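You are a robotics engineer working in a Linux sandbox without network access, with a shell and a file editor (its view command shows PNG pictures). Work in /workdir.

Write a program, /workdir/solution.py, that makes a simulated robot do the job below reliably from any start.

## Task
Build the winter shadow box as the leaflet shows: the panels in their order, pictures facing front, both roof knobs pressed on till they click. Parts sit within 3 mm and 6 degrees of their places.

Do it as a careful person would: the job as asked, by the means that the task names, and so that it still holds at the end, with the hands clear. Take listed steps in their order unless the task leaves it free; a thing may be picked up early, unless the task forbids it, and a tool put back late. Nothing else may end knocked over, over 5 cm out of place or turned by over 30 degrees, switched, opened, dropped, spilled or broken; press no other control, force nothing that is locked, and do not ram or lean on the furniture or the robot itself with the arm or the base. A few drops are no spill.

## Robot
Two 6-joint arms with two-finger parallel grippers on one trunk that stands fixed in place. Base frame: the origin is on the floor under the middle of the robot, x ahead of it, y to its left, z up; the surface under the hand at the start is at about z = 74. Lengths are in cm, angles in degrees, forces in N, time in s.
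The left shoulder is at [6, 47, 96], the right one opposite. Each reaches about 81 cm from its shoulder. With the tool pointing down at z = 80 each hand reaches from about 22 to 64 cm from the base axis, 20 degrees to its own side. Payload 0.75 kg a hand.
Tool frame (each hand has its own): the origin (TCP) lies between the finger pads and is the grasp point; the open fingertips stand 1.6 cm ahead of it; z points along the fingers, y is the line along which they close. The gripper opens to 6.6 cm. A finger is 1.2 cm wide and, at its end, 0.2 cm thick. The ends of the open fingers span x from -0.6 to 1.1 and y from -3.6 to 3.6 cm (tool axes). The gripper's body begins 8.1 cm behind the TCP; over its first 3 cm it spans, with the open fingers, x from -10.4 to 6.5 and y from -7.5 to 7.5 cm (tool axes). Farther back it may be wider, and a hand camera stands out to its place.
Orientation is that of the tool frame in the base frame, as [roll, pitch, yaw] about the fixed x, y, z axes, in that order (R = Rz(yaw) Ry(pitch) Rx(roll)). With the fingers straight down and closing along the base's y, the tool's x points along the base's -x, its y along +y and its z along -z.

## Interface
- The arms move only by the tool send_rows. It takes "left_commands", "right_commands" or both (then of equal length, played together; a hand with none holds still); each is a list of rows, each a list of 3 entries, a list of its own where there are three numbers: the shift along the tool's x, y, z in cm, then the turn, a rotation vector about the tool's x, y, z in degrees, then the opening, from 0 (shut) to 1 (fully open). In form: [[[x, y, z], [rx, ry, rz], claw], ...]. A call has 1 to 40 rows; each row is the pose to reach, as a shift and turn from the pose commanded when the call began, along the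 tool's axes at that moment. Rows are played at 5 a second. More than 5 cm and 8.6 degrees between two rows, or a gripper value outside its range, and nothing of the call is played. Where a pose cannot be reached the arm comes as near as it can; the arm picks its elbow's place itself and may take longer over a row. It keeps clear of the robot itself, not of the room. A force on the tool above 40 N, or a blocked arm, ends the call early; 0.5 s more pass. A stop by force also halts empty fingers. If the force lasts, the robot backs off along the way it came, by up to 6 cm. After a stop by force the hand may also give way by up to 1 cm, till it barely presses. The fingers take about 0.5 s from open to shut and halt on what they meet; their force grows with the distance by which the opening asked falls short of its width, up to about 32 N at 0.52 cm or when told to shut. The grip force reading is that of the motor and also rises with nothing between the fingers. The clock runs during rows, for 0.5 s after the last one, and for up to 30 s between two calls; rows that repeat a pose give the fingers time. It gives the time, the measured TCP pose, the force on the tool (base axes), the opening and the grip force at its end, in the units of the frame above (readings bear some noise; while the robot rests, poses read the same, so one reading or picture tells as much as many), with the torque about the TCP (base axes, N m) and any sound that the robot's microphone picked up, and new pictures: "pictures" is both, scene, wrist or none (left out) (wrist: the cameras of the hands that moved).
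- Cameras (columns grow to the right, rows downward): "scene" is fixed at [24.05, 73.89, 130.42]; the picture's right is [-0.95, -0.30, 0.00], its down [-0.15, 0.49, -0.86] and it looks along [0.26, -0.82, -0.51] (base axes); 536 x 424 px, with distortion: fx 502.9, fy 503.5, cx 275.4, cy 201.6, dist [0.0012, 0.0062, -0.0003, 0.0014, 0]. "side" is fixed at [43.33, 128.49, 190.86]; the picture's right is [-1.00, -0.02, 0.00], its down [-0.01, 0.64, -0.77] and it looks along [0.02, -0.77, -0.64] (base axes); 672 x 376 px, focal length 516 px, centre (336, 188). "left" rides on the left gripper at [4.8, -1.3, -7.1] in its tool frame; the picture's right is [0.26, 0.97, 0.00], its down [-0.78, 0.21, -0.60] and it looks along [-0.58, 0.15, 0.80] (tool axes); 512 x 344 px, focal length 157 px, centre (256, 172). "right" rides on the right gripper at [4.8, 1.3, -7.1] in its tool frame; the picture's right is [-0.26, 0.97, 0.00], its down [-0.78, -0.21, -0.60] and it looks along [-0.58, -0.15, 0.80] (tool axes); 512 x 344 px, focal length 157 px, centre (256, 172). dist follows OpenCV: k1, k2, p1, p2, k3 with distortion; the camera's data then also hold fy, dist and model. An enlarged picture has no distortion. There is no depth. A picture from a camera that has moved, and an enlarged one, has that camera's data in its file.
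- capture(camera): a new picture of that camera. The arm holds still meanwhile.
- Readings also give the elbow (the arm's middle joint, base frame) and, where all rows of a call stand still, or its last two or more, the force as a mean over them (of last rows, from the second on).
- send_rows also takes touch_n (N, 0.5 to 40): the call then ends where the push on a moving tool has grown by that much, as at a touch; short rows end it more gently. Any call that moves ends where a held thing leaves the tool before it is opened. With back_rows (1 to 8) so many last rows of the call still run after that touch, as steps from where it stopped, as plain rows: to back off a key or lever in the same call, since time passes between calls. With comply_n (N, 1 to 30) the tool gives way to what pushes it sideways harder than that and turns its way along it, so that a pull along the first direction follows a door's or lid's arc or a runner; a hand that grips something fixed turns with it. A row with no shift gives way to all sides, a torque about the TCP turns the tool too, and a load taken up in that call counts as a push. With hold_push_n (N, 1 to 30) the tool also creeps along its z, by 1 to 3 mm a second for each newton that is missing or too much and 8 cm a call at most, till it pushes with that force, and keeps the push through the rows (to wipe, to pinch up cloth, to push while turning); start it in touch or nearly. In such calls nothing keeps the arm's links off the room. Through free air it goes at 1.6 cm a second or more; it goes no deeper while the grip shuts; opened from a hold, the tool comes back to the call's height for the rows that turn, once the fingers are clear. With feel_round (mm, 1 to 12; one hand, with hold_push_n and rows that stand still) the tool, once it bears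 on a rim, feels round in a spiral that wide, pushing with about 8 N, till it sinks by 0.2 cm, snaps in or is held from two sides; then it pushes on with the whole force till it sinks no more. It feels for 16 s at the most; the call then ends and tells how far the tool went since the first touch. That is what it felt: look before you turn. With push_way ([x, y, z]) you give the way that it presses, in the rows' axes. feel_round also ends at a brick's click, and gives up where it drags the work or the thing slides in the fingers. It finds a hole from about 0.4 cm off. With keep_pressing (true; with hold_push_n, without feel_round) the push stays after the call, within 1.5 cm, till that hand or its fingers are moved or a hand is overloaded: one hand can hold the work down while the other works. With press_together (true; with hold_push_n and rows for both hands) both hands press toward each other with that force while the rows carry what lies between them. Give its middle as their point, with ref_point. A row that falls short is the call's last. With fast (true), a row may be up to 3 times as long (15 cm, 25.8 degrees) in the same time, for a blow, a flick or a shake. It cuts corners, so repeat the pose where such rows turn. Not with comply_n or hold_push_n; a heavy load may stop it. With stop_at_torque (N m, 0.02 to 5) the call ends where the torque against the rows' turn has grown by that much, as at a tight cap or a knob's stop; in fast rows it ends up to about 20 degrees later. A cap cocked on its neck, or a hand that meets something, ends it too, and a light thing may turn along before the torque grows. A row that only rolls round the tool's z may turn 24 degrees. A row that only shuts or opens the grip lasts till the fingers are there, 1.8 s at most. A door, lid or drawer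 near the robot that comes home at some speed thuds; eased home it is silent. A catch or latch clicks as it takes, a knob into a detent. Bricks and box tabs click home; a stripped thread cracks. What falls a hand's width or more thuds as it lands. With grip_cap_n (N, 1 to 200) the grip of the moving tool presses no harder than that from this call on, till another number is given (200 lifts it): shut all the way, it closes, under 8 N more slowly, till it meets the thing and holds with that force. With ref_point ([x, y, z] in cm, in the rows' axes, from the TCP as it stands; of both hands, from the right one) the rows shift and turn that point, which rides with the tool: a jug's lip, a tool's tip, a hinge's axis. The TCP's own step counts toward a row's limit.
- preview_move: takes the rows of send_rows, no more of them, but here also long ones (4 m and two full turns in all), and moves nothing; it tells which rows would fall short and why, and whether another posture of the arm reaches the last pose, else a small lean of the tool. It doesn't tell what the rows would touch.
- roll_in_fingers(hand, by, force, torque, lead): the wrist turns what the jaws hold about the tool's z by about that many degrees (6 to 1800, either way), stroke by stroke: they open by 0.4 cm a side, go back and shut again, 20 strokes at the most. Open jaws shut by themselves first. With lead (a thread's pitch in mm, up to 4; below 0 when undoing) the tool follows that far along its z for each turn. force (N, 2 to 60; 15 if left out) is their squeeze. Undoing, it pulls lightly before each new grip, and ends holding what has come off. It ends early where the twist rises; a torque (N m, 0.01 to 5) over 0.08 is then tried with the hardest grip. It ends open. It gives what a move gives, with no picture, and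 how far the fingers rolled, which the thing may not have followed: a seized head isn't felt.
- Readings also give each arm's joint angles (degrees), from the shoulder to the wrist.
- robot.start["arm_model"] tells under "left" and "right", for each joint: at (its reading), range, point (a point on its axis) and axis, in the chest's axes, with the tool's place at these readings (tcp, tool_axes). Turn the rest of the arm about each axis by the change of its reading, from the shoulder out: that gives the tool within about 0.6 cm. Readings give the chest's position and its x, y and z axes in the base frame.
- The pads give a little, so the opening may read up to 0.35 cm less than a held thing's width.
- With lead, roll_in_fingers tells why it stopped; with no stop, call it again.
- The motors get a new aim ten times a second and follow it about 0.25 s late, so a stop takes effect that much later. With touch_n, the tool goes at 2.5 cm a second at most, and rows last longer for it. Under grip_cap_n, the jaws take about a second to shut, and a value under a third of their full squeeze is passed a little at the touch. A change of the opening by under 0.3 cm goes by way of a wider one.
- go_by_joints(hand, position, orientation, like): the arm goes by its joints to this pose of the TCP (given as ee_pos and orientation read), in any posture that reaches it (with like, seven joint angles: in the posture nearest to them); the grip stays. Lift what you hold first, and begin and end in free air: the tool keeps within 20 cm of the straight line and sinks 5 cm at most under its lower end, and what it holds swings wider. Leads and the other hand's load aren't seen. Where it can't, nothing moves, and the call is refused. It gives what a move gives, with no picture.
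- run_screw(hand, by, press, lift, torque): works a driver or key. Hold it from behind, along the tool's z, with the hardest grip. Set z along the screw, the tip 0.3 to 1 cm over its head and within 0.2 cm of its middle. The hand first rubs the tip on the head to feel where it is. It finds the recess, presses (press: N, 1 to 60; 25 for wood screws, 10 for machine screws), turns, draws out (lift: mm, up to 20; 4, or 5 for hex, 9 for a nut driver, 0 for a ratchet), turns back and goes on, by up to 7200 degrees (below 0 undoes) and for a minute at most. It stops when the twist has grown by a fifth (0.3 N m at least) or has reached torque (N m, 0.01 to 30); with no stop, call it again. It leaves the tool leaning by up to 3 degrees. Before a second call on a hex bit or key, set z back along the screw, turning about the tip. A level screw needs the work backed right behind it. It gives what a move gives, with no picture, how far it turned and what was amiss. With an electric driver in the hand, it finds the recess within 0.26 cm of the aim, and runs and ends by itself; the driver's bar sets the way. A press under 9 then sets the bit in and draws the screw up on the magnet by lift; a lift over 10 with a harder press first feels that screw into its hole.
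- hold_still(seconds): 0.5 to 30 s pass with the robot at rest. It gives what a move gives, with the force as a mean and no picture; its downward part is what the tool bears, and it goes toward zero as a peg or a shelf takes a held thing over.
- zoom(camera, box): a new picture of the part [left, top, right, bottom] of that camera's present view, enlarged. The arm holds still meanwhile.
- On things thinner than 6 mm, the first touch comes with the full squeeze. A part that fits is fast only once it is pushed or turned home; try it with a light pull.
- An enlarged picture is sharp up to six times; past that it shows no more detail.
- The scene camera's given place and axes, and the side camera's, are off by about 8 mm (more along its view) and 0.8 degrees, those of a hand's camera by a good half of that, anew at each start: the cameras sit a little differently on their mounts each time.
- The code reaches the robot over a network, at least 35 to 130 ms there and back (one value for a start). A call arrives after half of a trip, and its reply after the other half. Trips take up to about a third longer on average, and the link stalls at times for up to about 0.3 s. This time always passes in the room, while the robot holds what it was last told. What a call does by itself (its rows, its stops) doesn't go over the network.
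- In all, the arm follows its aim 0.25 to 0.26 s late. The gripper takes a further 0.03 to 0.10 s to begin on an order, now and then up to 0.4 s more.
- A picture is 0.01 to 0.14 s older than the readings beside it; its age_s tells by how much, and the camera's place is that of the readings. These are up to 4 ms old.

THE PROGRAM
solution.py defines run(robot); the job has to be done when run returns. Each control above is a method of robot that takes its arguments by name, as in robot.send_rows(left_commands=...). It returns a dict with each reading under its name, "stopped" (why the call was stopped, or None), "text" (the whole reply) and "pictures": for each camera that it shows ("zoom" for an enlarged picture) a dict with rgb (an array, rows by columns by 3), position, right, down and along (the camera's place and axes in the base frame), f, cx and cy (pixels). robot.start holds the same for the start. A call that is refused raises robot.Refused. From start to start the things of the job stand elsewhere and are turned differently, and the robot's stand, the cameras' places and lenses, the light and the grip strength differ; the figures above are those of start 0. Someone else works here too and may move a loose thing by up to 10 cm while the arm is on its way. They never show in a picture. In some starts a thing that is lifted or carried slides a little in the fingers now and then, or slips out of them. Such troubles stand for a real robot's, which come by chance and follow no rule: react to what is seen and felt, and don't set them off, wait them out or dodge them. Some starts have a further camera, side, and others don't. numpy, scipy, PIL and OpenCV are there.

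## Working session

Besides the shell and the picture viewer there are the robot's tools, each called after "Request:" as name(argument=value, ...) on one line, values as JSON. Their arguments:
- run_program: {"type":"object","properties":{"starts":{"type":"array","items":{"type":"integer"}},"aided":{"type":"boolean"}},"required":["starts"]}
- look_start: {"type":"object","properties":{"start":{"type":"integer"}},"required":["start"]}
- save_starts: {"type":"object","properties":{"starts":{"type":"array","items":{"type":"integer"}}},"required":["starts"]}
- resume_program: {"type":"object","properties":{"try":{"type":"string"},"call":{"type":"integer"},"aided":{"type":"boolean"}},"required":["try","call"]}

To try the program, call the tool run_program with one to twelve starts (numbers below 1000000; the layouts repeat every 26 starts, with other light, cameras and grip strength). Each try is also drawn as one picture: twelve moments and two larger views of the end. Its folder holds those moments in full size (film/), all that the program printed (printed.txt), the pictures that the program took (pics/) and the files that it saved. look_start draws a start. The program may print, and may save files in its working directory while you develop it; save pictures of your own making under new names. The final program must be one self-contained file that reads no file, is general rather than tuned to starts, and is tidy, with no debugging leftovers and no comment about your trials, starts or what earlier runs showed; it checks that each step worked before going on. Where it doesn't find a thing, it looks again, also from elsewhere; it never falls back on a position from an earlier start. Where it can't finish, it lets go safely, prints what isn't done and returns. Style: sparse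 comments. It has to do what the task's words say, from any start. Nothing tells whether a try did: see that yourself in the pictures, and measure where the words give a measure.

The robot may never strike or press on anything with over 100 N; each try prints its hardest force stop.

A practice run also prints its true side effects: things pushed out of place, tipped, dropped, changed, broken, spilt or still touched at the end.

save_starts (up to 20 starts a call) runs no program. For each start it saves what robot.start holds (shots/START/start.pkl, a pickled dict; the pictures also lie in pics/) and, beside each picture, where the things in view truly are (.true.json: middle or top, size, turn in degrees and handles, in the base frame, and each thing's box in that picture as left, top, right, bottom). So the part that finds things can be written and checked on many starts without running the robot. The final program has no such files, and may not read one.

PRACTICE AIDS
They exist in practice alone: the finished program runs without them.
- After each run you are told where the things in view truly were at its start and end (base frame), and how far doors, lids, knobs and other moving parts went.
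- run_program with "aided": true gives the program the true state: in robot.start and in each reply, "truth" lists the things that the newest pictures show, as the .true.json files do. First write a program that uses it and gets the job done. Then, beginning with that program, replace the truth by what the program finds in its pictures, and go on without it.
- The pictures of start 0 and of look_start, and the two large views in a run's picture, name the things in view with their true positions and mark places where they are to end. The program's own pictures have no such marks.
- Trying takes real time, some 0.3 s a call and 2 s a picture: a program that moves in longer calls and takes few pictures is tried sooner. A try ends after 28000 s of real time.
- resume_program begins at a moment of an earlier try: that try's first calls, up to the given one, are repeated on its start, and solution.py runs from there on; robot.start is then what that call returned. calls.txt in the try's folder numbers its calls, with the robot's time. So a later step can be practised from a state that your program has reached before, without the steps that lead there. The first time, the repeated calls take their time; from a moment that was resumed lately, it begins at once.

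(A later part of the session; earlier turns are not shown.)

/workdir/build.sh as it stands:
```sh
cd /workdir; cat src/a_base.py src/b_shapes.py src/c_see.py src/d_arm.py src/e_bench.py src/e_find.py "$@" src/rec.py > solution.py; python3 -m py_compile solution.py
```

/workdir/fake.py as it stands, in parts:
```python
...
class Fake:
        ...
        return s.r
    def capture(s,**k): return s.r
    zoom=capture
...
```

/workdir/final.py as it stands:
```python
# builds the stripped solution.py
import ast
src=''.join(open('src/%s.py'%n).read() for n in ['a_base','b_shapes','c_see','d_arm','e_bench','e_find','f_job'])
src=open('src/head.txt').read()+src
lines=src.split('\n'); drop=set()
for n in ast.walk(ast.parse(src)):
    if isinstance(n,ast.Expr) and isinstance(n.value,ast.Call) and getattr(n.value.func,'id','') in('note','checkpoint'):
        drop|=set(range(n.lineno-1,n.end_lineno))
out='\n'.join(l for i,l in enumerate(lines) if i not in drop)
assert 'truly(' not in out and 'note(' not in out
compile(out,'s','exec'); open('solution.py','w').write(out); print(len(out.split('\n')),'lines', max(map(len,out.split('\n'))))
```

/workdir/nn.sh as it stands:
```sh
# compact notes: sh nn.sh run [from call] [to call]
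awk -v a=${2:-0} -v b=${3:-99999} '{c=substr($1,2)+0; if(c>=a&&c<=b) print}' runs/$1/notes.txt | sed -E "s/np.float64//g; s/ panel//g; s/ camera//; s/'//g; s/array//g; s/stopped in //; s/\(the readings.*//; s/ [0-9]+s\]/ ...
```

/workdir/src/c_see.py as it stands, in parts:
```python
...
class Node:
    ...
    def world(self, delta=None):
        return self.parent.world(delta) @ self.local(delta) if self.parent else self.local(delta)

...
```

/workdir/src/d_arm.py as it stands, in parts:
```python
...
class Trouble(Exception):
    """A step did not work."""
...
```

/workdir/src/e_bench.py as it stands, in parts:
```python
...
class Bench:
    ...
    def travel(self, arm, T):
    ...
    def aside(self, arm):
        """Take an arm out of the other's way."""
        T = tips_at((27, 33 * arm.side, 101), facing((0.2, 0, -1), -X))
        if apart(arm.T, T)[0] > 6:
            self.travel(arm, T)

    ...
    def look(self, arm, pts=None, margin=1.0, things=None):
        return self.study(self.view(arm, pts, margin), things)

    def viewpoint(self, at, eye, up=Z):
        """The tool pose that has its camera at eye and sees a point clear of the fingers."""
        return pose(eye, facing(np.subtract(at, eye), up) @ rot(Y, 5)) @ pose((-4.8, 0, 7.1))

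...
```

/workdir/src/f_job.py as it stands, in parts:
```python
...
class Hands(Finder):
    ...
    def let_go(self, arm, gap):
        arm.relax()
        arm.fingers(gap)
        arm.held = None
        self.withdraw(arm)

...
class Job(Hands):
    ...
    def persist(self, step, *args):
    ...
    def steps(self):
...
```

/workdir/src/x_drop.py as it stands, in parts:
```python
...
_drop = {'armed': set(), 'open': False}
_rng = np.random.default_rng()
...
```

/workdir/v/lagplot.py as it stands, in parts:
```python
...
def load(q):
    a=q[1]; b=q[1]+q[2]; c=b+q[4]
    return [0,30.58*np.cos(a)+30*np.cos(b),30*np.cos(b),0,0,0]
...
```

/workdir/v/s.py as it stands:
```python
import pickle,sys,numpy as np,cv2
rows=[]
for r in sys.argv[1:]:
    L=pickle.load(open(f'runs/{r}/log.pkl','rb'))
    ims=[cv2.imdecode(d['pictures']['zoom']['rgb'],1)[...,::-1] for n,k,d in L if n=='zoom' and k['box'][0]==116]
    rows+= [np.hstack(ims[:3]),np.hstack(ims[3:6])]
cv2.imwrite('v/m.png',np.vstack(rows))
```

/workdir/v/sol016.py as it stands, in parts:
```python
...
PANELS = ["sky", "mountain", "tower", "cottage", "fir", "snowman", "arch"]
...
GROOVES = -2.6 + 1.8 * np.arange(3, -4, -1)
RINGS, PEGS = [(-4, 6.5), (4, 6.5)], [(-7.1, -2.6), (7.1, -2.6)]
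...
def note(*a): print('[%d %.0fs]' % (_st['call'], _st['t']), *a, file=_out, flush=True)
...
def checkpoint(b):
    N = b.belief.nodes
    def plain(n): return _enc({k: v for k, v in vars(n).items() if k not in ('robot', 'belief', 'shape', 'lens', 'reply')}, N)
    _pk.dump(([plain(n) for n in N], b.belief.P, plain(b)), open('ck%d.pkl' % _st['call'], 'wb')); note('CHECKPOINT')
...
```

Request:
run_program(starts=[200,201,202,204,206,207,208,209,210,211,212,214])

```text
start 200: the program ran to its end; ended at 960 s after 495 calls; force stops 0; side effects: none; picture: runs/020_start200/film.png
truly, at the start (base frame, cm): grooved frame middle [37.2, -6.1, 81.1], turned 82.0 degrees; arch panel middle [59.7, 15.2, 79.6], turned -90.0 degrees; snowman panel middle [66.3, -19.2, 79.6], turned -90.0 degrees; fir panel middle [45.5, 15.2, 79.6], turned -90.0 degrees; cottage panel middle [52.5, -19.2, 79.6], turned -90.0 degrees; tower panel middle [66.5, 15.2, 79.6], turned -90.0 degrees; mountain panel middle [59.5, -19.2, 79.6], turned -90.0 degrees; sky panel middle [52.3, 15.2, 79.6], turned -90.0 degrees; roof board middle [70.8, -34.9, 75.7], turned 169.0 degrees; battery tea light middle [58.9, 30.4, 76.4], turned 16.0 degrees; battery tea light middle [50.4, 37.8, 76.2], turned 138.0 degrees; roof knob middle [45.0, -21.0, 75.6], turned 90.0 degrees; roof knob middle [45.0, -29.0, 75.6], turned 90.0 degrees; slotted kit board middle [55.5, -2.0, 75.1], turned -90.0 degrees
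truly, at the end (base frame, cm): grooved frame middle [30.0, 0.0, 80.7], turned -90.0 degrees; arch panel middle [22.0, -0.1, 80.8], turned -90.0 degrees; snowman panel middle [23.8, 0.0, 80.8], turned -90.0 degrees; fir panel middle [25.6, -0.1, 80.8], turned -90.0 degrees; cottage panel middle [27.4, 0.0, 80.8], turned -90.0 degrees; tower panel middle [29.2, 0.0, 80.8], turned -90.0 degrees; mountain panel middle [31.0, 0.1, 80.8], turned -90.0 degrees; sky panel middle [32.9, 0.0, 80.8], turned -90.0 degrees; roof board middle [27.4, 0.1, 87.0], turned -90.0 degrees; battery tea light middle [36.4, -4.0, 77.6], turned -90.0 degrees; battery tea light middle [36.5, 4.0, 77.6], turned 93.0 degrees; roof knob middle [27.4, -7.1, 87.4], turned -31.0 degrees; roof knob middle [27.4, 7.1, 87.4], turned -16.0 degrees
The shadow box is built.

start 201: the program ran to its end; ended at 890 s after 488 calls; force stops 0; side effects: none; picture: runs/020_start201/film.png
truly, at the start (base frame, cm): grooved frame middle [38.8, -4.6, 81.1], turned -71.0 degrees; arch panel middle [59.7, 15.2, 79.6], turned -90.0 degrees; snowman panel middle [66.3, -19.2, 79.6], turned -90.0 degrees; fir panel middle [45.5, 15.2, 79.6], turned -90.0 degrees; cottage panel middle [52.5, -19.2, 79.6], turned -90.0 degrees; tower panel middle [66.5, 15.2, 79.6], turned -90.0 degrees; mountain panel middle [59.5, -19.2, 79.6], turned -90.0 degrees; sky panel middle [52.3, 15.2, 79.6], turned -90.0 degrees; roof board middle [70.3, -37.3, 75.7], turned -3.0 degrees; battery tea light middle [39.2, 13.4, 76.2], turned -145.0 degrees; battery tea light middle [37.6, 26.6, 75.8], turned 57.0 degrees; roof knob middle [44.2, -20.0, 75.6], turned 39.0 degrees; roof knob middle [45.0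, -29.0, 75.6], turned 90.0 degrees; slotted kit board middle [55.5, -2.0, 75.1], turned -90.0 degrees
truly, at the end (base frame, cm): grooved frame middle [30.3, 0.2, 80.7], turned -90.0 degrees; arch panel middle [22.3, 0.1, 80.8], turned -90.0 degrees; snowman panel middle [24.1, 0.1, 80.8], turned -89.0 degrees; fir panel middle [25.9, 0.1, 80.8], turned -90.0 degrees; cottage panel middle [27.7, 0.1, 80.8], turned -90.0 degrees; tower panel middle [29.5, 0.1, 80.8], turned -90.0 degrees; mountain panel middle [31.3, 0.1, 80.8], turned -90.0 degrees; sky panel middle [33.1, 0.2, 80.8], turned -90.0 degrees; roof board middle [27.7, 0.1, 87.0], turned 90.0 degrees; battery tea light middle [36.8, -3.9, 77.6], turned 107.0 degrees; battery tea light middle [36.8, 4.1, 77.6], turned 43.0 degrees; roof knob middle [27.7, 7.3, 87.4], turned -81.0 degrees; roof knob middle [27.7, -6.9, 87.4], turned -42.0 degrees
The shadow box is built.

start 202: the program ran to its end; ended at 887 s after 484 calls; force stops 0; side effects: none; picture: runs/020_start202/film.png
truly, at the start (base frame, cm): grooved frame middle [57.1, -2.0, 81.3], turned -90.0 degrees; arch panel middle [59.7, 15.2, 79.6], turned -90.0 degrees; snowman panel middle [66.3, -19.2, 79.6], turned -90.0 degrees; fir panel middle [45.5, 15.2, 79.6], turned -90.0 degrees; cottage panel middle [52.5, -19.2, 79.6], turned -90.0 degrees; tower panel middle [66.5, 15.2, 79.6], turned -90.0 degrees; mountain panel middle [59.5, -19.2, 79.6], turned -90.0 degrees; sky panel middle [52.3, 15.2, 79.6], turned -90.0 degrees; roof board middle [63.2, -40.3, 75.7], turned 115.0 degrees; battery tea light middle [37.1, 12.8, 75.8], turned 172.0 degrees; battery tea light middle [45.6, 37.5, 76.3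], turned 174.0 degrees; roof knob middle [45.0, -21.0, 75.6], turned 90.0 degrees; roof knob middle [45.0, -29.0, 75.6], turned 90.0 degrees; slotted kit board middle [55.5, -2.0, 75.1], turned -90.0 degrees
truly, at the end (base frame, cm): grooved frame middle [30.0, 0.0, 80.7], turned -89.0 degrees; arch panel middle [22.0, -0.1, 80.8], turned -89.0 degrees; snowman panel middle [23.8, 0.0, 80.8], turned -89.0 degrees; fir panel middle [25.6, 0.0, 80.8], turned -89.0 degrees; cottage panel middle [27.4, -0.1, 80.8], turned -89.0 degrees; tower panel middle [29.2, 0.0, 80.8], turned -89.0 degrees; mountain panel middle [31.0, -0.1, 80.8], turned -89.0 degrees; sky panel middle [32.8, -0.1, 80.8], turned -89.0 degrees; roof board middle [27.4, -0.1, 87.0], turned -89.0 degrees; battery tea light middle [36.6, -4.0, 77.6], turned 68.0 degrees; battery tea light middle [36.4, 4.0, 77.6], turned 131.0 degrees; roof knob middle [27.5, -7.1, 87.4], turned -29.0 degrees; roof knob middle [27.3, 7.1, 87.4], turned -14.0 degrees
The shadow box is built.

start 204: the program ran to its end; ended at 882 s after 481 calls; force stops 0; side effects: none; picture: runs/020_start204/film.png
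truly, at the start (base frame, cm): grooved frame middle [37.6, -5.9, 81.1], turned 1.0 degrees; arch panel middle [59.7, 15.2, 79.6], turned -90.0 degrees; snowman panel middle [66.3, -19.2, 79.6], turned -90.0 degrees; fir panel middle [45.5, 15.2, 79.6], turned -90.0 degrees; cottage panel middle [52.5, -19.2, 79.6], turned -90.0 degrees; tower panel middle [66.5, 15.2, 79.6], turned -90.0 degrees; mountain panel middle [59.5, -19.2, 79.6], turned -90.0 degrees; sky panel middle [52.3, 15.2, 79.6], turned -90.0 degrees; roof board middle [63.6, -41.7, 75.7], turned -166.0 degrees; battery tea light middle [44.3, 28.6, 76.4], turned -42.0 degrees; battery tea light middle [65.3, 34.6, 76.4], turned -171.0 degrees; roof knob middle [45.0, -21.0, 75.6], turned 90.0 degrees; roof knob middle [45.0, -29.0, 75.6], turned 90.0 degrees; slotted kit board middle [55.5, -2.0, 75.1], turned -90.0 degrees
truly, at the end (base frame, cm): grooved frame middle [30.1, 0.1, 80.7], turned -91.0 degrees; arch panel middle [22.1, 0.3, 80.8], turned -91.0 degrees; snowman panel middle [23.9, 0.1, 80.8], turned -91.0 degrees; fir panel middle [25.6, 0.3, 80.8], turned -91.0 degrees; cottage panel middle [27.5, 0.2, 80.8], turned -91.0 degrees; tower panel middle [29.3, 0.1, 80.8], turned -91.0 degrees; mountain panel middle [31.0, 0.1, 80.8], turned -91.0 degrees; sky panel middle [32.9, 0.1, 80.8], turned -91.0 degrees; roof board middle [27.4, 0.2, 87.0], turned -91.0 degrees; battery tea light middle [36.6, 3.9, 77.6], turned -71.0 degrees; battery tea light middle [36.5, -4.1, 77.6], turned 83.0 degrees; roof knob middle [27.6, 7.3, 87.4], turned -15.0 degrees; roof knob middle [27.3, -6.9, 87.4], turned -10.0 degrees
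The shadow box is built.

start 206: the program ran to its end; ended at 888 s after 479 calls; force stops 0; side effects: none; picture: runs/020_start206/film.png
truly, at the start (base frame, cm): grooved frame middle [37.7, -7.5, 81.1], turned -14.0 degrees; arch panel middle [59.8, 11.3, 79.6], turned -90.0 degrees; snowman panel middle [66.4, -23.1, 79.6], turned -90.0 degrees; fir panel middle [45.5, 11.2, 79.6], turned -90.0 degrees; cottage panel middle [52.6, -23.2, 79.6], turned -90.0 degrees; tower panel middle [66.5, 11.3, 79.6], turned -90.0 degrees; mountain panel middle [59.6, -23.1, 79.6], turned -90.0 degrees; sky panel middle [52.3, 11.2, 79.6], turned -90.0 degrees; roof board middle [62.6, -47.6, 75.6], turned -171.0 degrees; battery tea light middle [39.2, 15.6, 76.2], turned 109.0 degrees; battery tea light middle [58.3, 32.1, 76.4], turned 149.0 degrees; roof knob middle [45.1, -25.0, 75.6], turned 90.0 degrees; roof knob middle [45.1, -33.0, 75.6], turned 90.0 degrees; slotted kit board middle [55.6, -6.0, 75.1], turned -90.0 degrees
truly, at the end (base frame, cm): grooved frame middle [30.3, -0.1, 80.7], turned -91.0 degrees; arch panel middle [22.3, -0.1, 80.8], turned -91.0 degrees; snowman panel middle [24.1, 0.0, 80.8], turned -91.0 degrees; fir panel middle [25.9, -0.1, 80.8], turned -91.0 degrees; cottage panel middle [27.7, -0.2, 80.8], turned -91.0 degrees; tower panel middle [29.4, -0.2, 80.8], turned -91.0 degrees; mountain panel middle [31.2, -0.2, 80.8], turned -91.0 degrees; sky panel middle [33.0, -0.3, 80.8], turned -91.0 degrees; roof board middle [27.7, -0.1, 87.0], turned -91.0 degrees; battery tea light middle [36.8, 3.7, 77.6], turned 62.0 degrees; battery tea light middle [36.7, -4.3, 77.6], turned 43.0 degrees; roof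 knob middle [27.6, -7.2, 87.4], turned -30.0 degrees; roof knob middle [27.8, 7.0, 87.4], turned -16.0 degrees
The shadow box is built.

start 207: the program ran to its end; ended at 932 s after 479 calls; force stops 0; side effects: none; picture: runs/020_start207/film.png
truly, at the start (base frame, cm): grooved frame middle [47.8, -8.0, 81.3], turned 87.0 degrees; arch panel middle [59.9, 9.4, 79.6], turned -90.0 degrees; snowman panel middle [66.5, -25.0, 79.6], turned -90.0 degrees; fir panel middle [45.7, 9.4, 79.6], turned -90.0 degrees; cottage panel middle [52.7, -25.0, 79.6], turned -90.0 degrees; tower panel middle [66.7, 9.4, 79.6], turned -90.0 degrees; mountain panel middle [59.7, -25.0, 79.6], turned -90.0 degrees; sky panel middle [52.5, 9.4, 79.6], turned -90.0 degrees; roof board middle [69.9, -44.5, 75.7], turned 78.0 degrees; battery tea light middle [43.5, 25.9, 76.4], turned -114.0 degrees; battery tea light middle [57.7, 19.4, 76.4], turned -173.0 degrees; roof knob middle [44.8, -28.2, 75.6], turned -105.0 degrees; roof knob middle [45.2, -34.8, 75.6], turned 90.0 degrees; folded blue t-shirt middle [59.7, 65.0, 77.1], turned -89.0 degrees; folded blue t-shirt middle [60.7, 65.4, 75.0], turned -91.0 degrees; slotted kit board middle [55.7, -7.8, 75.1], turned -90.0 degrees
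truly, at the end (base frame, cm): grooved frame middle [30.5, 0.0, 80.7], turned -92.0 degrees; arch panel middle [22.5, 0.2, 80.8], turned -92.0 degrees; snowman panel middle [24.2, 0.1, 80.8], turned -92.0 degrees; fir panel middle [26.1, 0.2, 80.8], turned -92.0 degrees; cottage panel middle [27.9, 0.0, 80.8], turned -91.0 degrees; tower panel middle [29.7, 0.1, 80.8], turned -92.0 degrees; mountain panel middle [31.5, 0.0, 80.8], turned -92.0 degrees; sky panel middle [33.3, -0.1, 80.8], turned -92.0 degrees; roof board middle [27.9, 0.0, 87.0], turned 88.0 degrees; battery tea light middle [37.1, 3.8, 77.6], turned 49.0 degrees; battery tea light middle [36.9, -4.2, 77.6], turned 157.0 degrees; roof knob middle [27.7, -7.0, 87.4], turned 133.0 degrees; roof knob middle [28.1, 7.2, 87.4], turned -65.0 degrees
The shadow box is built.

start 208: the program ran to its end; ended at 903 s after 494 calls; force stops 0; side effects: none; picture: runs/020_start208/film.png
truly, at the start (base frame, cm): grooved frame middle [57.1, -2.0, 81.3], turned -90.0 degrees; arch panel middle [59.7, 15.2, 79.6], turned -90.0 degrees; snowman panel middle [66.3, -19.2, 79.6], turned -90.0 degrees; fir panel middle [45.5, 15.2, 79.6], turned -90.0 degrees; cottage panel middle [52.5, -19.2, 79.6], turned -90.0 degrees; tower panel middle [66.5, 15.2, 79.6], turned -90.0 degrees; mountain panel middle [59.5, -19.2, 79.6], turned -90.0 degrees; sky panel middle [52.3, 15.2, 79.6], turned -90.0 degrees; roof board middle [51.7, -40.0, 75.7], turned 83.0 degrees; battery tea light middle [53.2, 33.1, 76.4], turned -91.0 degrees; battery tea light middle [29.7, 26.4, 75.8], turned -100.0 degrees; roof knob middle [45.0, -21.0, 75.6], turned 90.0 degrees; roof knob middle [45.0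, -29.0, 75.6], turned 90.0 degrees; slotted kit board middle [55.5, -2.0, 75.1], turned -90.0 degrees
truly, at the end (base frame, cm): grooved frame middle [30.1, 0.2, 80.7], turned -90.0 degrees; arch panel middle [22.2, 0.3, 80.8], turned -90.0 degrees; snowman panel middle [23.9, 0.2, 80.8], turned -90.0 degrees; fir panel middle [25.7, 0.2, 80.8], turned -90.0 degrees; cottage panel middle [27.6, 0.2, 80.8], turned -90.0 degrees; tower panel middle [29.3, 0.3, 80.8], turned -90.0 degrees; mountain panel middle [31.1, 0.2, 80.8], turned -90.0 degrees; sky panel middle [33.0, 0.3, 80.8], turned -90.0 degrees; roof board middle [27.5, 0.2, 87.0], turned 89.0 degrees; battery tea light middle [36.6, 4.1, 77.6], turned -121.0 degrees; battery tea light middle [36.5, -3.8, 77.6], turned 109.0 degrees; roof knob middle [27.5, -6.9, 87.4], turned -30.0 degrees; roof knob middle [27.6, 7.3, 87.4], turned -15.0 degrees
The shadow box is built.

start 209: the program ran to its end; ended at 1020 s after 530 calls; force stops 0; side effects: none; picture: runs/020_start209/film.png
truly, at the start (base frame, cm): grooved frame middle [56.9, -2.4, 81.3], turned -90.0 degrees; arch panel middle [59.6, 14.8, 79.6], turned -90.0 degrees; snowman panel middle [66.0, -19.6, 79.6], turned -90.0 degrees; fir panel middle [45.4, 14.8, 79.6], turned -90.0 degrees; cottage panel middle [52.2, -19.6, 79.6], turned -90.0 degrees; tower panel middle [66.4, 14.8, 79.6], turned -90.0 degrees; mountain panel middle [59.2, -19.6, 79.6], turned -90.0 degrees; sky panel middle [52.2, 14.8, 79.6], turned -90.0 degrees; roof board middle [65.6, -42.6, 75.7], turned 162.0 degrees; battery tea light middle [35.6, -2.1, 75.8], turned -21.0 degrees; battery tea light middle [55.8, 31.0, 76.4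], turned 60.0 degrees; roof knob middle [43.5, -20.4, 75.6], turned 167.0 degrees; roof knob middle [42.7, -29.1, 75.6], turned 43.0 degrees; slotted kit board middle [55.3, -2.4, 75.1], turned -90.0 degrees
truly, at the end (base frame, cm): grooved frame middle [29.6, 0.0, 80.7], turned -89.0 degrees; arch panel middle [21.6, -0.1, 80.8], turned -89.0 degrees; snowman panel middle [23.4, 0.0, 80.8], turned -89.0 degrees; fir panel middle [25.2, -0.1, 80.8], turned -89.0 degrees; cottage panel middle [27.0, -0.1, 80.8], turned -89.0 degrees; tower panel middle [28.8, -0.1, 80.8], turned -89.0 degrees; mountain panel middle [30.6, -0.1, 80.8], turned -89.0 degrees; sky panel middle [32.4, -0.1, 80.8], turned -89.0 degrees; roof board middle [27.0, -0.1, 87.0], turned -89.0 degrees; battery tea light middle [36.1, -3.9, 77.6], turned -94.0 degrees; battery tea light middle [36.0, 4.0, 77.6], turned 17.0 degrees; roof knob middle [27.1, -7.1, 87.4], turned 49.0 degrees; roof knob middle [26.9, 7.1, 87.4], turned -62.0 degrees
The shadow box is built.

start 210: the program ran to its end; ended at 863 s after 479 calls; force stops 0; side effects: none; picture: runs/020_start210/film.png
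truly, at the start (base frame, cm): grooved frame middle [57.1, -2.0, 81.3], turned -90.0 degrees; arch panel middle [59.7, 15.2, 79.6], turned -90.0 degrees; snowman panel middle [66.3, -19.2, 79.6], turned -90.0 degrees; fir panel middle [45.5, 15.2, 79.6], turned -90.0 degrees; cottage panel middle [52.5, -19.2, 79.6], turned -90.0 degrees; tower panel middle [66.5, 15.2, 79.6], turned -90.0 degrees; mountain panel middle [59.5, -19.2, 79.6], turned -90.0 degrees; sky panel middle [52.3, 15.2, 79.6], turned -90.0 degrees; roof board middle [60.1, -39.7, 75.7], turned -178.0 degrees; battery tea light middle [53.8, 25.3, 76.4], turned -114.0 degrees; battery tea light middle [40.7, 22.9, 76.4], turned 102.0 degrees; roof knob middle [45.0, -21.0, 75.6], turned 90.0 degrees; roof knob middle [45.0, -29.0, 75.6], turned 90.0 degrees; slotted kit board middle [55.5, -2.0, 75.1], turned -90.0 degrees
truly, at the end (base frame, cm): grooved frame middle [29.7, -0.1, 80.7], turned -89.0 degrees; arch panel middle [21.7, -0.1, 80.8], turned -89.0 degrees; snowman panel middle [23.5, -0.2, 80.8], turned -89.0 degrees; fir panel middle [25.2, -0.2, 80.8], turned -89.0 degrees; cottage panel middle [27.1, -0.2, 80.8], turned -89.0 degrees; tower panel middle [28.8, -0.1, 80.8], turned -89.0 degrees; mountain panel middle [30.6, -0.1, 80.8], turned -89.0 degrees; sky panel middle [32.5, -0.1, 80.8], turned -89.0 degrees; roof board middle [27.0, -0.2, 87.0], turned -89.0 degrees; battery tea light middle [36.2, -4.0, 77.6], turned -98.0 degrees; battery tea light middle [36.1, 4.0, 77.6], turned 87.0 degrees; roof knob middle [26.9, 7.0, 87.4], turned -29.0 degrees; roof knob middle [27.2, -7.2, 87.4], turned -29.0 degrees
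The shadow box is built.

start 211: the program ran to its end; ended at 883 s after 482 calls; force stops 0; side effects: none; picture: runs/020_start211/film.png
truly, at the start (base frame, cm): grooved frame middle [56.8, -1.3, 81.3], turned -91.0 degrees; arch panel middle [59.7, 15.9, 79.6], turned -91.0 degrees; snowman panel middle [65.8, -18.6, 79.6], turned -91.0 degrees; fir panel middle [45.5, 16.1, 79.6], turned -91.0 degrees; cottage panel middle [52.0, -18.4, 79.6], turned -91.0 degrees; tower panel middle [66.5, 15.8, 79.6], turned -91.0 degrees; mountain panel middle [59.0, -18.5, 79.6], turned -91.0 degrees; sky panel middle [52.3, 16.0, 79.6], turned -91.0 degrees; roof board middle [61.9, -40.1, 75.7], turned -120.0 degrees; battery tea light middle [41.2, 35.5, 76.4], turned -139.0 degrees; battery tea light middle [53.1, 34.5, 76.4], turned -172.0 degrees; roof knob middle [44.5, -20.1, 75.6], turned 89.0 degrees; roof knob middle [43.4, -29.8, 75.6], turned 133.0 degrees; slotted kit board middle [55.2, -1.2, 75.1], turned -91.0 degrees
truly, at the end (base frame, cm): grooved frame middle [29.4, -0.1, 80.7], turned -89.0 degrees; arch panel middle [21.4, -0.3, 80.8], turned -89.0 degrees; snowman panel middle [23.2, -0.4, 80.8], turned -88.0 degrees; fir panel middle [24.9, -0.3, 80.8], turned -89.0 degrees; cottage panel middle [26.8, -0.3, 80.8], turned -89.0 degrees; tower panel middle [28.6, -0.3, 80.8], turned -88.0 degrees; mountain panel middle [30.3, -0.2, 80.8], turned -89.0 degrees; sky panel middle [32.2, -0.2, 80.8], turned -88.0 degrees; roof board middle [26.8, -0.2, 87.0], turned -89.0 degrees; battery tea light middle [36.0, -4.0, 77.6], turned 85.0 degrees; battery tea light middle [35.7, 3.9, 77.6], turned 116.0 degrees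; roof knob middle [27.0, -7.3, 87.4], turned -30.0 degrees; roof knob middle [26.6, 6.9, 87.4], turned 31.0 degrees
The shadow box is built.

start 212: the program ran to its end; ended at 893 s after 489 calls; force stops 0; side effects: none; picture: runs/020_start212/film.png
truly, at the start (base frame, cm): grooved frame middle [57.1, -2.0, 81.3], turned -90.0 degrees; arch panel middle [59.7, 15.2, 79.6], turned -90.0 degrees; snowman panel middle [66.3, -19.2, 79.6], turned -90.0 degrees; fir panel middle [45.5, 15.2, 79.6], turned -90.0 degrees; cottage panel middle [52.5, -19.2, 79.6], turned -90.0 degrees; tower panel middle [66.5, 15.2, 79.6], turned -90.0 degrees; mountain panel middle [59.5, -19.2, 79.6], turned -90.0 degrees; sky panel middle [52.3, 15.2, 79.6], turned -90.0 degrees; roof board middle [62.4, -42.9, 75.6], turned -114.0 degrees; battery tea light middle [54.1, 36.1, 76.4], turned -65.0 degrees; battery tea light middle [62.6, 26.5, 76.4], turned 148.0 degrees; roof knob middle [45.0, -21.0, 75.6], turned 90.0 degrees; roof knob middle [45.0, -29.0, 75.6], turned 90.0 degrees; slotted kit board middle [55.5, -2.0, 75.1], turned -90.0 degrees
truly, at the end (base frame, cm): grooved frame middle [29.7, 0.3, 80.7], turned -90.0 degrees; arch panel middle [21.7, 0.3, 80.8], turned -90.0 degrees; snowman panel middle [23.5, 0.2, 80.8], turned -90.0 degrees; fir panel middle [25.3, 0.3, 80.8], turned -90.0 degrees; cottage panel middle [27.1, 0.2, 80.8], turned -90.0 degrees; tower panel middle [28.9, 0.2, 80.8], turned -90.0 degrees; mountain panel middle [30.7, 0.2, 80.8], turned -90.0 degrees; sky panel middle [32.6, 0.3, 80.8], turned -90.0 degrees; roof board middle [27.1, 0.2, 87.0], turned -90.0 degrees; battery tea light middle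 [36.2, 4.2, 77.6], turned -95.0 degrees; battery tea light middle [36.2, -3.8, 77.6], turned 89.0 degrees; roof knob middle [27.1, 7.3, 87.4], turned -15.0 degrees; roof knob middle [27.1, -6.9, 87.4], turned -29.0 degrees
The shadow box is built.

start 214: the program ran to its end; ended at 969 s after 531 calls; force stops 3, the hardest at 40 N; side effects: none; picture: runs/020_start214/film.png
truly, at the start (base frame, cm): grooved frame middle [56.9, 1.3, 81.3], turned -88.0 degrees; arch panel middle [59.1, 18.6, 79.6], turned -88.0 degrees; snowman panel middle [66.6, -15.6, 79.6], turned -88.0 degrees; fir panel middle [44.9, 18.2, 79.6], turned -88.0 degrees; cottage panel middle [52.8, -16.0, 79.6], turned -88.0 degrees; tower panel middle [65.9, 18.8, 79.6], turned -88.0 degrees; mountain panel middle [59.8, -15.8, 79.6], turned -88.0 degrees; sky panel middle [51.7, 18.4, 79.6], turned -88.0 degrees; roof board middle [59.0, -33.7, 75.7], turned 23.0 degrees; battery tea light middle [40.8, -0.4, 76.4], turned 23.0 degrees; battery tea light middle [38.9, 23.8, 76.3], turned -95.0 degrees; roof knob middle [45.4, -18.0, 75.6], turned 92.0 degrees; roof knob middle [45.6, -26.0, 75.6], turned 92.0 degrees; slotted kit board middle [55.3, 1.3, 75.1], turned -88.0 degrees
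truly, at the end (base frame, cm): grooved frame middle [30.2, -1.3, 80.7], turned -91.0 degrees; arch panel middle [22.3, -1.3, 80.8], turned -91.0 degrees; snowman panel middle [24.1, -1.3, 80.8], turned -91.0 degrees; fir panel middle [25.9, -1.4, 80.8], turned -91.0 degrees; cottage panel middle [27.7, -1.3, 80.8], turned -91.0 degrees; tower panel middle [29.5, -1.4, 80.8], turned -91.0 degrees; mountain panel middle [31.3, -1.4, 80.8], turned -91.0 degrees; sky panel middle [33.1, -1.5, 80.8], turned -91.0 degrees; roof board middle [27.6, -1.4, 87.0], turned 89.0 degrees; battery tea light middle [36.6, -5.4, 77.6], turned -82.0 degrees; battery tea light middle [36.7, 2.5, 77.6], turned -140.0 degrees; roof knob middle [27.6, -8.4, 87.4], turned -28.0 degrees; roof knob middle [27.7, 5.8, 87.4], turned -14.0 degrees
The shadow box is built.
```

```bash
cd /workdir && cp -r src bak/src_020 && ls runs/020_start214 runs/020_start214/film; cat runs/020_start214/calls.txt | grep -i -n "stop" | head -5
```

```text
runs/020_start214:
calls.txt
film
film.png
pics
printed.txt
solution.py

runs/020_start214/film:
00_0s.png
01_41s.png
02_85s.png
03_117s.png
04_176s.png
05_227s.png
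06_326s.png
07_404s.png
08_561s.png
09_697s.png
10_912s.png
11_969s.png
```

View /workdir/runs/020_start214/film.png

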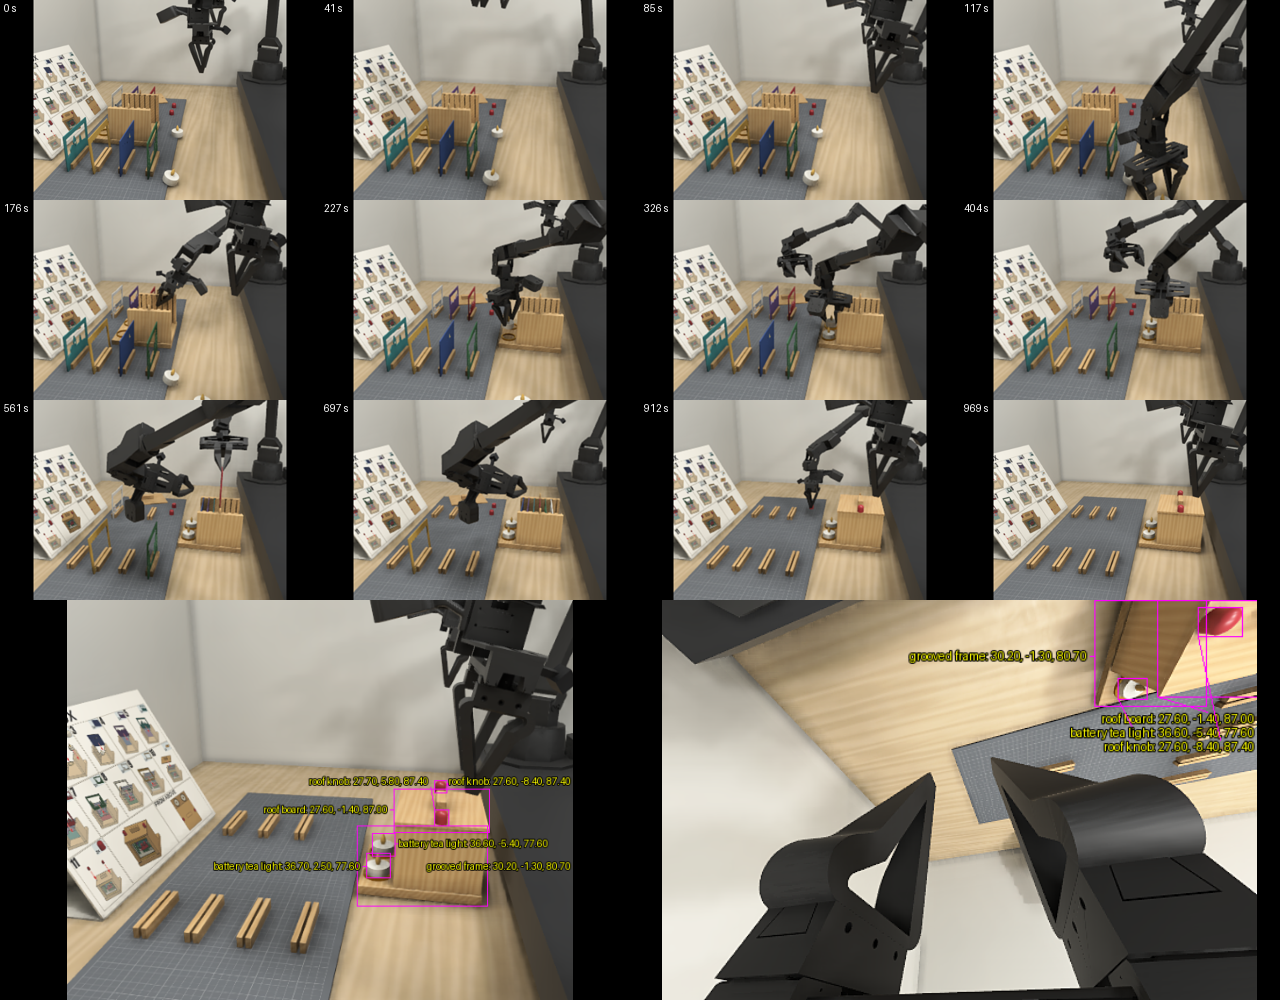

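```bash
cd /workdir && cat v/pic.py; grep -n "feet" runs/019_start135/notes.txt | cut -c1-30 | awk '{print $1}' | tr '\n' ' '; cat src/x_drop.py src/x_exp3.py; ls runs | tr '\n' ' '
```

```text
# python3 v/pic.py RUN out scale call...   raw pictures of calls
import pickle,sys,cv2,numpy as np
L=pickle.load(open(f'/workdir/runs/{sys.argv[1]}/log.pkl','rb')); s=float(sys.argv[3]); ims=[]
for c in sys.argv[4:]:
    d=L[int(c)][2]; p=list(d['pictures'].values())[0]; im=cv2.imdecode(p['rgb'],1)[...,::-1]
    im=cv2.resize(np.ascontiguousarray(im),None,fx=s,fy=s,interpolation=cv2.INTER_CUBIC); cv2.putText(im,c,(4,14),0,.5,(0,0,255),2); ims.append(im)
n=max(1,int(1900//ims[0].shape[1])); ims+=[ims[0]*0]*(-len(ims)%min(n,len(ims)))
cv2.imwrite(sys.argv[2],np.vstack([np.hstack(ims[i:i+n]) for i in range(0,len(ims),n)]))
214:[157 218:[161 224:[167 243:[188 247:[192 253:[198 277:[225 281:[229 287:[235 306:[256 310:[260 316:[266 335:[287 339:[291 345:[299 364:[323 368:[327 374:[334 398:[361 402:[365 408:[371 
# dev only: lets go of a held thing on its way, to see how it falls
_drop = {'armed': set(), 'open': False}
_rng = np.random.default_rng()
_play = Arm.play
def _play2(self, path, **k):
    if self.held in _drop['armed'] and len(path) > 9 and not k:
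        _drop['armed'].discard(self.held)
        n = int(_rng.integers(4, min(len(path), 36) + 1)); send = self.robot.send_rows
        def opened(**kw):
            rows = kw[self.name + '_commands']
            for r in rows[-2:]: r[2] = min(1.0, self.gap / 6.6 + 0.15)
            return send(**kw)
        self.robot.send_rows = opened
        _play(self, path[:n], hold=0, learn=False)
        del self.robot.send_rows
        self.fingers(0); self.gap = 0.0
        note('DROP', self.held.name, n, len(path), self.held.world()[:3, 3])
        return 'dropped'
    return _play(self, path, **k)
Arm.play = _play2

def run(robot):
    job = Job(robot)
    for step in job.steps():
        if 'tea light' in step[0]: break
        job.persist(*step[1:])
    P = dict(zip(PANELS, zip(job.panels, GROOVES)))
    todo = [(job.insert, *P[n]) for n in ('snowman', 'tower', 'arch', 'mountain')] + [(job.seat_light, job.lights[0], RINGS[0]), (job.lay_roof,)]
    todo += [(job.press_knob, k, p) for k, p in zip(job.knobs, PEGS)] + [(job.insert, *P[_rng.choice(['sky', 'fir', 'cottage'])]), (job.seat_light, job.lights[1], RINGS[1])]
    _drop['armed'] = set(job.things) - {job.frame}
    def refuse(*a): raise Trouble('no drop')
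    job.watch = refuse
    for f, *a in todo:
        try: f(*a)
        except Trouble as t:
            note('TROUBLE', t)
        for arm in job.arms:
            if arm.held:
                thing, lost = arm.held, arm.held.world()
                try:
                    job.let_go(arm, 6.6); thing.known = False; thing.parent = None; job.sought.append(thing)
                    at = np.array([np.clip(lost[0, 3], 26, 70), lost[1, 3], 75])
                    job.aside(job.other(arm))
                    for eye in ((np.clip(at[0] - 3, 30, 42), at[1] + 5 * arm.side, 116), (np.clip(at[0] - 3, 30, 44), at[1] + 20 * arm.side, 108)):
                        with contextlib.suppress(Trouble):
                            job.travel(arm, job.viewpoint(at, np.array(eye), -X))
                            job.look(arm); checkpoint(job)
                            note('FALLEN', thing.name, arm.name, lost[:3, 3], truly(job, thing) if 0 else [(t['centre'], t['yaw'], t['tilt']) for t in _st['truth'] if thing.name.split()[-1 if 'light' in thing.name else 0] in t['name'] and (thing.name != 'roof' or 'board' in t['name'])])
                except Trouble as t:
                    note('TROUBLE', t)
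002_start1 004_start0 005_start13 005_start19 005_start24 005_start8 006_start0 006_start19 007_start19 008_start2 009_start2 010_start2 010_start3 010_start4 011_start11 011_start16 011_start21 011_start22 011_start3 011_start5 011_start52 011_start8 012_start13 012_start2 012_start3 012_start4 013_start10 013_start11 013_start15 013_start23 013_start24 013_start42 013_start5 013_start8 014_start11 014_start15 014_start16 014_start21 014_start3 014_start5 014_start52 014_start8 015_start55 015_start57 015_start60 015_start63 015_start64 015_start66 015_start67 015_start68 015_start73 015_start75 015_start76 015_start78 016_start101 016_start102 016_start63 016_start67 016_start73 016_start81 016_start83 016_start86 016_start89 016_start93 016_start94 016_start97 017_start102 017_start109 017_start115 017_start116 017_start119 017_start120 017_start125 017_start127 017_start73 017_start81 017_start83 017_start89 018_start101 018_start109 018_start115 018_start116 018_start119 018_start120 018_start127 018_start73 018_start83 018_start89 018_start93 018_start94 019_start109 019_start119 019_start120 019_start125 019_start127 019_start135 019_start141 019_start142 019_start145 019_start146 019_start153 019_start83 020_start200 020_start201 020_start202 020_start204 020_start206 020_start207 020_start208 020_start209 020_start210 020_start211 020_start212 020_start214 
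```

```bash
cd /workdir && python3 v/pic.py 019_start135 /tmp/p.png 0.92 160 191 228 259 290 326 364 156 && python3 v/pic.py 019_start135 /tmp/q.png 0.92 161 192 229 260 291 327 365 157
```

```text
(no output)
```

View /tmp/p.png

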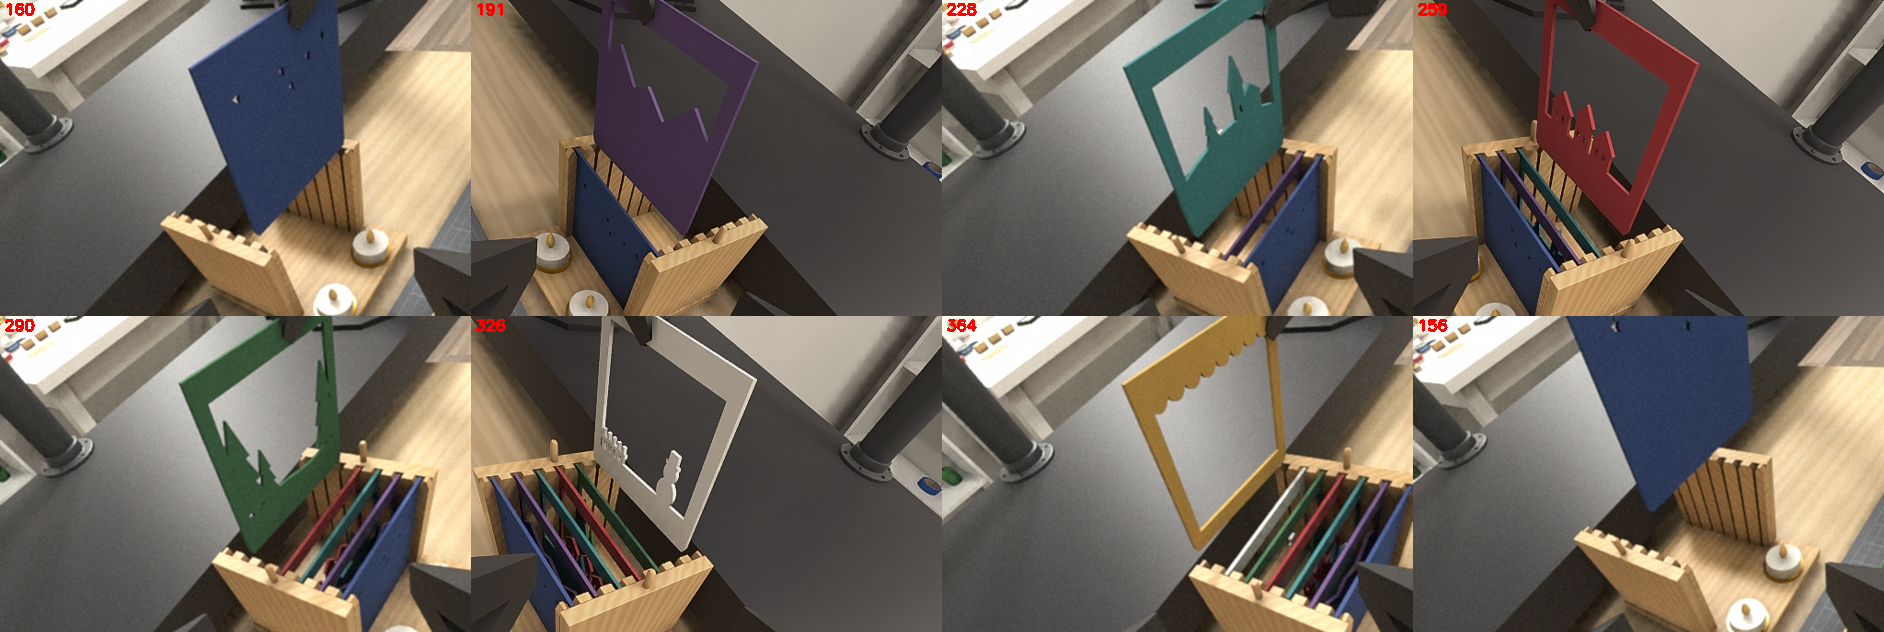

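```bash
cd /workdir && grep -l "left the tool" runs/*/notes.txt; for f in $(grep -l "left the tool" runs/*/notes.txt); do r=$(echo $f | cut -d/ -f2); c=$(grep -m1 "left the tool" $f | sed 's/^\[//; s/ .*//'); echo "== $r $c"; W=170 sh nn.sh $r $((c-5)) $((c+3)) | grep -v " look"; python3 - <<EOF
import pickle
L=pickle.load(open('runs/$r/log.pkl','rb'))
for c in range($c-3,$c+1):
    n,k,d=L[c]; h='left' if 'left_commands' in k else 'right'
    print(c,n,len(k.get(h+'_commands',[])),d.get('time'),d.get(h+'_ee_pos'),d.get(h+'_finger_gap'),d.get('heard'))
print(d['stopped'])
EOF
done
```

```text
runs/011_start3/notes.txt
runs/011_start8/notes.txt
runs/012_start3/notes.txt
runs/016_start67/notes.txt
runs/017_start116/notes.txt
== 011_start3 173
 169 take tower off -.07 -.11 -.13 -.21 .3 -.07 
 170 gap .92 -4.14 1.9 2.87 9.2
 171 lift None 3.4 0. -9.2 .87
 172 snug .87
 173 STOP row 5 left hand : the held thing left the tool; the commanded pose is now the measured one
 173 TROUBLE the tower has slipped from the fingers
170 send_rows 3 337.2 [66.48, 22.38, 84.45] 0.92 None
171 send_rows 9 339.6 [65.98, 22.34, 85.87] 0.87 None
172 send_rows 3 340.8 [66.0, 22.32, 85.97] 0.87 None
173 send_rows 24 342.4 [64.66, 21.8, 92.12] 0.0 None
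stopped in row 5 (left hand): the held thing left the tool; the commanded pose is now the measured one
== 011_start8 176
 174 take tower off -.04 .24 .12 .39 .02 .15 
 175 gap .82 -.55 .01 -3.85 7.8
 176 STOP row 9 left hand : the held thing left the tool; the commanded pose is now the measured one
 176 lift row 9 left hand : the held thing left the tool; the commanded pose is now the measured one .5 -.1 -.3 .0
 177 snug .0
 177 TROUBLE the tower has slipped from the fingers
173 send_rows 2 320.8 [65.83, 21.86, 83.75] 3.39 None
174 send_rows 2 321.9 [65.94, 21.86, 84.04] 3.39 None
175 send_rows 3 324.9 [66.09, 21.92, 84.35] 0.82 None
176 send_rows 9 327.8 [66.1, 21.86, 87.87] 0.0 None
stopped in row 9 (left hand): the held thing left the tool; the commanded pose is now the measured one
== 012_start3 161
 160 ASKEW cottage -24 cap 16 z 8.9 .0:0.67 .0:0.67 .5:0.62 1.1:0.62 1.6:0.64 2.0:0.59 2.4:0.50 3.4:0.17 end .17 .21 -.03 -.27 0 3 
 161 STOP row 9 right hand : the held thing left the tool; the commanded pose is now the measured one
 161 TROUBLE cottage the cottage has slipped from the fingers
158 send_rows 3 315.2 [51.51, -24.99, 87.49] 0.17 None
159 send_rows 2 316.2 [51.35, -24.7, 88.04] 0.17 None
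160 capture 0 None None None None
161 send_rows 40 318.7 [47.16, -24.61, 95.66] 0.0 None
stopped in row 9 (right hand): the held thing left the tool; the commanded pose is now the measured one
== 016_start67 96
 93 reach tea light .02 -.03 .03 
 94 gap 3.52 -3.25 .23 -1.96 27.8
 95 rise 2.3 -.04 -.04 2.38 .3 -.6 -8. 3.52
 96 STOP row 27 left hand : the held thing left the tool; the commanded pose is now the measured one
 96 TROUBLE the tea light has slipped from the fingers
93 send_rows 9 209.9 [63.2, 37.43, 76.68] 6.23 None
94 send_rows 3 211.5 [63.37, 37.43, 76.94] 3.52 None
95 send_rows 7 213.6 [63.35, 37.41, 79.31] 3.52 None
96 send_rows 27 219.9 [38.0, -3.32, 82.31] 0.0 None
stopped in row 27 (left hand): the held thing left the tool; the commanded pose is now the measured one
== 017_start116 472
 469 reach roof -.08 0. .06 
 470 gap 1.51 8.24 .06 -2.17 32.3
 471 rise 3.1 -.1 -.07 2.73 -1.6 .4 -9.4 1.51
 472 STOP row 26 right hand : the held thing left the tool; the commanded pose is now the measured one
 472 SOUND heard thud
 472 TROUBLE the roof has slipped from the fingers
469 send_rows 8 868.1 [60.82, -47.03, 76.94] 4.2 None
470 send_rows 3 869.5 [60.9, -47.06, 76.99] 1.51 None
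471 send_rows 9 872.0 [60.82, -47.15, 79.71] 1.51 None
472 send_rows 30 877.7 [27.63, -7.43, 102.3] 0.0 thud
stopped in row 26 (right hand): the held thing left the tool; the commanded pose is now the measured one
```

```bash
cd /workdir && cat > src/x_exp3.py <<'EOF'

def refuse(*a): raise Trouble('no drop')
def run(robot):
    job = Job(robot)
    for step in job.steps():
        if 'tea light' in step[0]: break
        job.persist(*step[1:])
    P = dict(zip(PANELS, zip(job.panels, GROOVES)))
    names = list(_rng.permutation(PANELS))
    todo = [(job.seat_light, job.lights[0], RINGS[0]), (job.press_knob, job.knobs[0], PEGS[0])] + [(job.insert, *P[n]) for n in names[:3]]
    todo += [(job.press_knob, job.knobs[1], PEGS[1]), (job.seat_light, job.lights[1], RINGS[1]), (job.lay_roof,)]
    _drop['armed'] = set(job.things) - {job.frame}
    Job.watch = refuse
    for f, *a in todo:
        try: f(*a)
        except Trouble as t:
            note('TROUBLE', t)
        for arm in job.arms:
            if arm.held:
                thing, lost = arm.held, arm.held.world()
                try:
                    job.let_go(arm, 6.6); thing.known = False; thing.parent = None; job.sought.append(thing)
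                    at = np.array([np.clip(lost[0, 3], 26, 70), lost[1, 3], 76])
                    other = job.other(arm)
                    for a, eye in ((arm, (np.clip(at[0] - 3, 30, 42), at[1] + 5 * arm.side, 116)), (arm, (np.clip(at[0] + 5, 30, 46), at[1] + 20 * arm.side, 108)),
                                   (other, (np.clip(at[0] - 3, 30, 40), at[1] - 16 * arm.side, 112))):
                        with contextlib.suppress(Trouble):
                            job.aside(job.other(a)); a.grip = 1.0
                            job.travel(a, job.viewpoint(at, np.array(eye), -X))
                            job.look(a); checkpoint(job)
                            note('FALLEN', job.things.index(thing), thing.name, a.name, lost[:3, 3], [(t['centre'], t['yaw'], t['tilt']) for t in _st.get('truth', []) if thing.name.split()[-1 if 'light' in thing.name else 0] in t['name'] and (thing.name != 'roof' or 'board' in t['name'])])
                except Trouble as t:
                    note('TROUBLE', t)
EOF
sh build.sh src/f_job.py src/x_drop.py src/x_exp3.py && sed -i 's/^    def capture(s,\*\*k): return s.r$/    def capture(s,**k): return s.r/' fake.py && python3 fake.py 3 FALLEN TROUBLE DROP | cut -c1-110 | head -50
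```

```text
cpu 5 wall 5
[2759s]DROPtealight1827[32.483.0696.08]
[2759s]TROUBLEthetealighthasslippedfromthefingers
[3170s]FALLEN10tealightleft[32.483.0696.08][]
[3272s]FALLEN10tealightleft[32.483.0696.08][]
[3478s]FALLEN10tealightright[32.483.0696.08][]
[4296s]DROPknob1121[39.27-9.0787.12]
[4296s]TROUBLEtheknobhasslippedfromthefingers
[46105s]FALLEN12knobright[39.27-9.0787.12][]
[47107s]FALLEN12knobright[39.27-9.0787.12][]
[49113s]FALLEN12knobleft[39.27-9.0787.12][]
[57128s]DROParchpanel1020[46.226.8191.23]
[57128s]TROUBLEthearchpanelhasslippedfromthefingers
[61136s]FALLEN9archpanelleft[46.226.8191.23][]
[63143s]FALLEN9archpanelright[46.226.8191.23][]
[81174s]DROPtowerpanel1721[31.94-0.1694.6]
[81174s]TROUBLEthetowerpanelhasslippedfromthefingers
[85183s]FALLEN5towerpanelleft[31.94-0.1694.6][]
[86185s]FALLEN5towerpanelleft[31.94-0.1694.6][]
[88190s]FALLEN5towerpanelright[31.94-0.1694.6][]
[97207s]DROPskypanel516[48.315.4888.49]
[97207s]TROUBLEtheskypanelhasslippedfromthefingers
[101215s]FALLEN3skypanelleft[48.315.4888.49][]
[102217s]FALLEN3skypanelleft[48.315.4888.49][]
[111237s]DROPknob524[42.02-20.1785.5]
[111237s]TROUBLEtheknobhasslippedfromthefingers
[115247s]FALLEN13knobright[42.02-20.1785.5][]
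[116249s]FALLEN13knobright[42.02-20.1785.5][]
[125271s]DROPtealight2445[45.0317.7888.85]
[125271s]TROUBLEthetealighthasslippedfromthefingers
[129277s]FALLEN11tealightleft[45.0317.7888.85][]
[130279s]FALLEN11tealightleft[45.0317.7888.85][]
[139300s]DROProof2128[29.78-6.6599.1]
[139300s]TROUBLEtheroofhasslippedfromthefingers
[143308s]FALLEN2roofright[29.78-6.6599.1][]
[144310s]FALLEN2roofright[29.78-6.6599.1][]
[146316s]FALLEN2roofleft[29.78-6.6599.1][]
```

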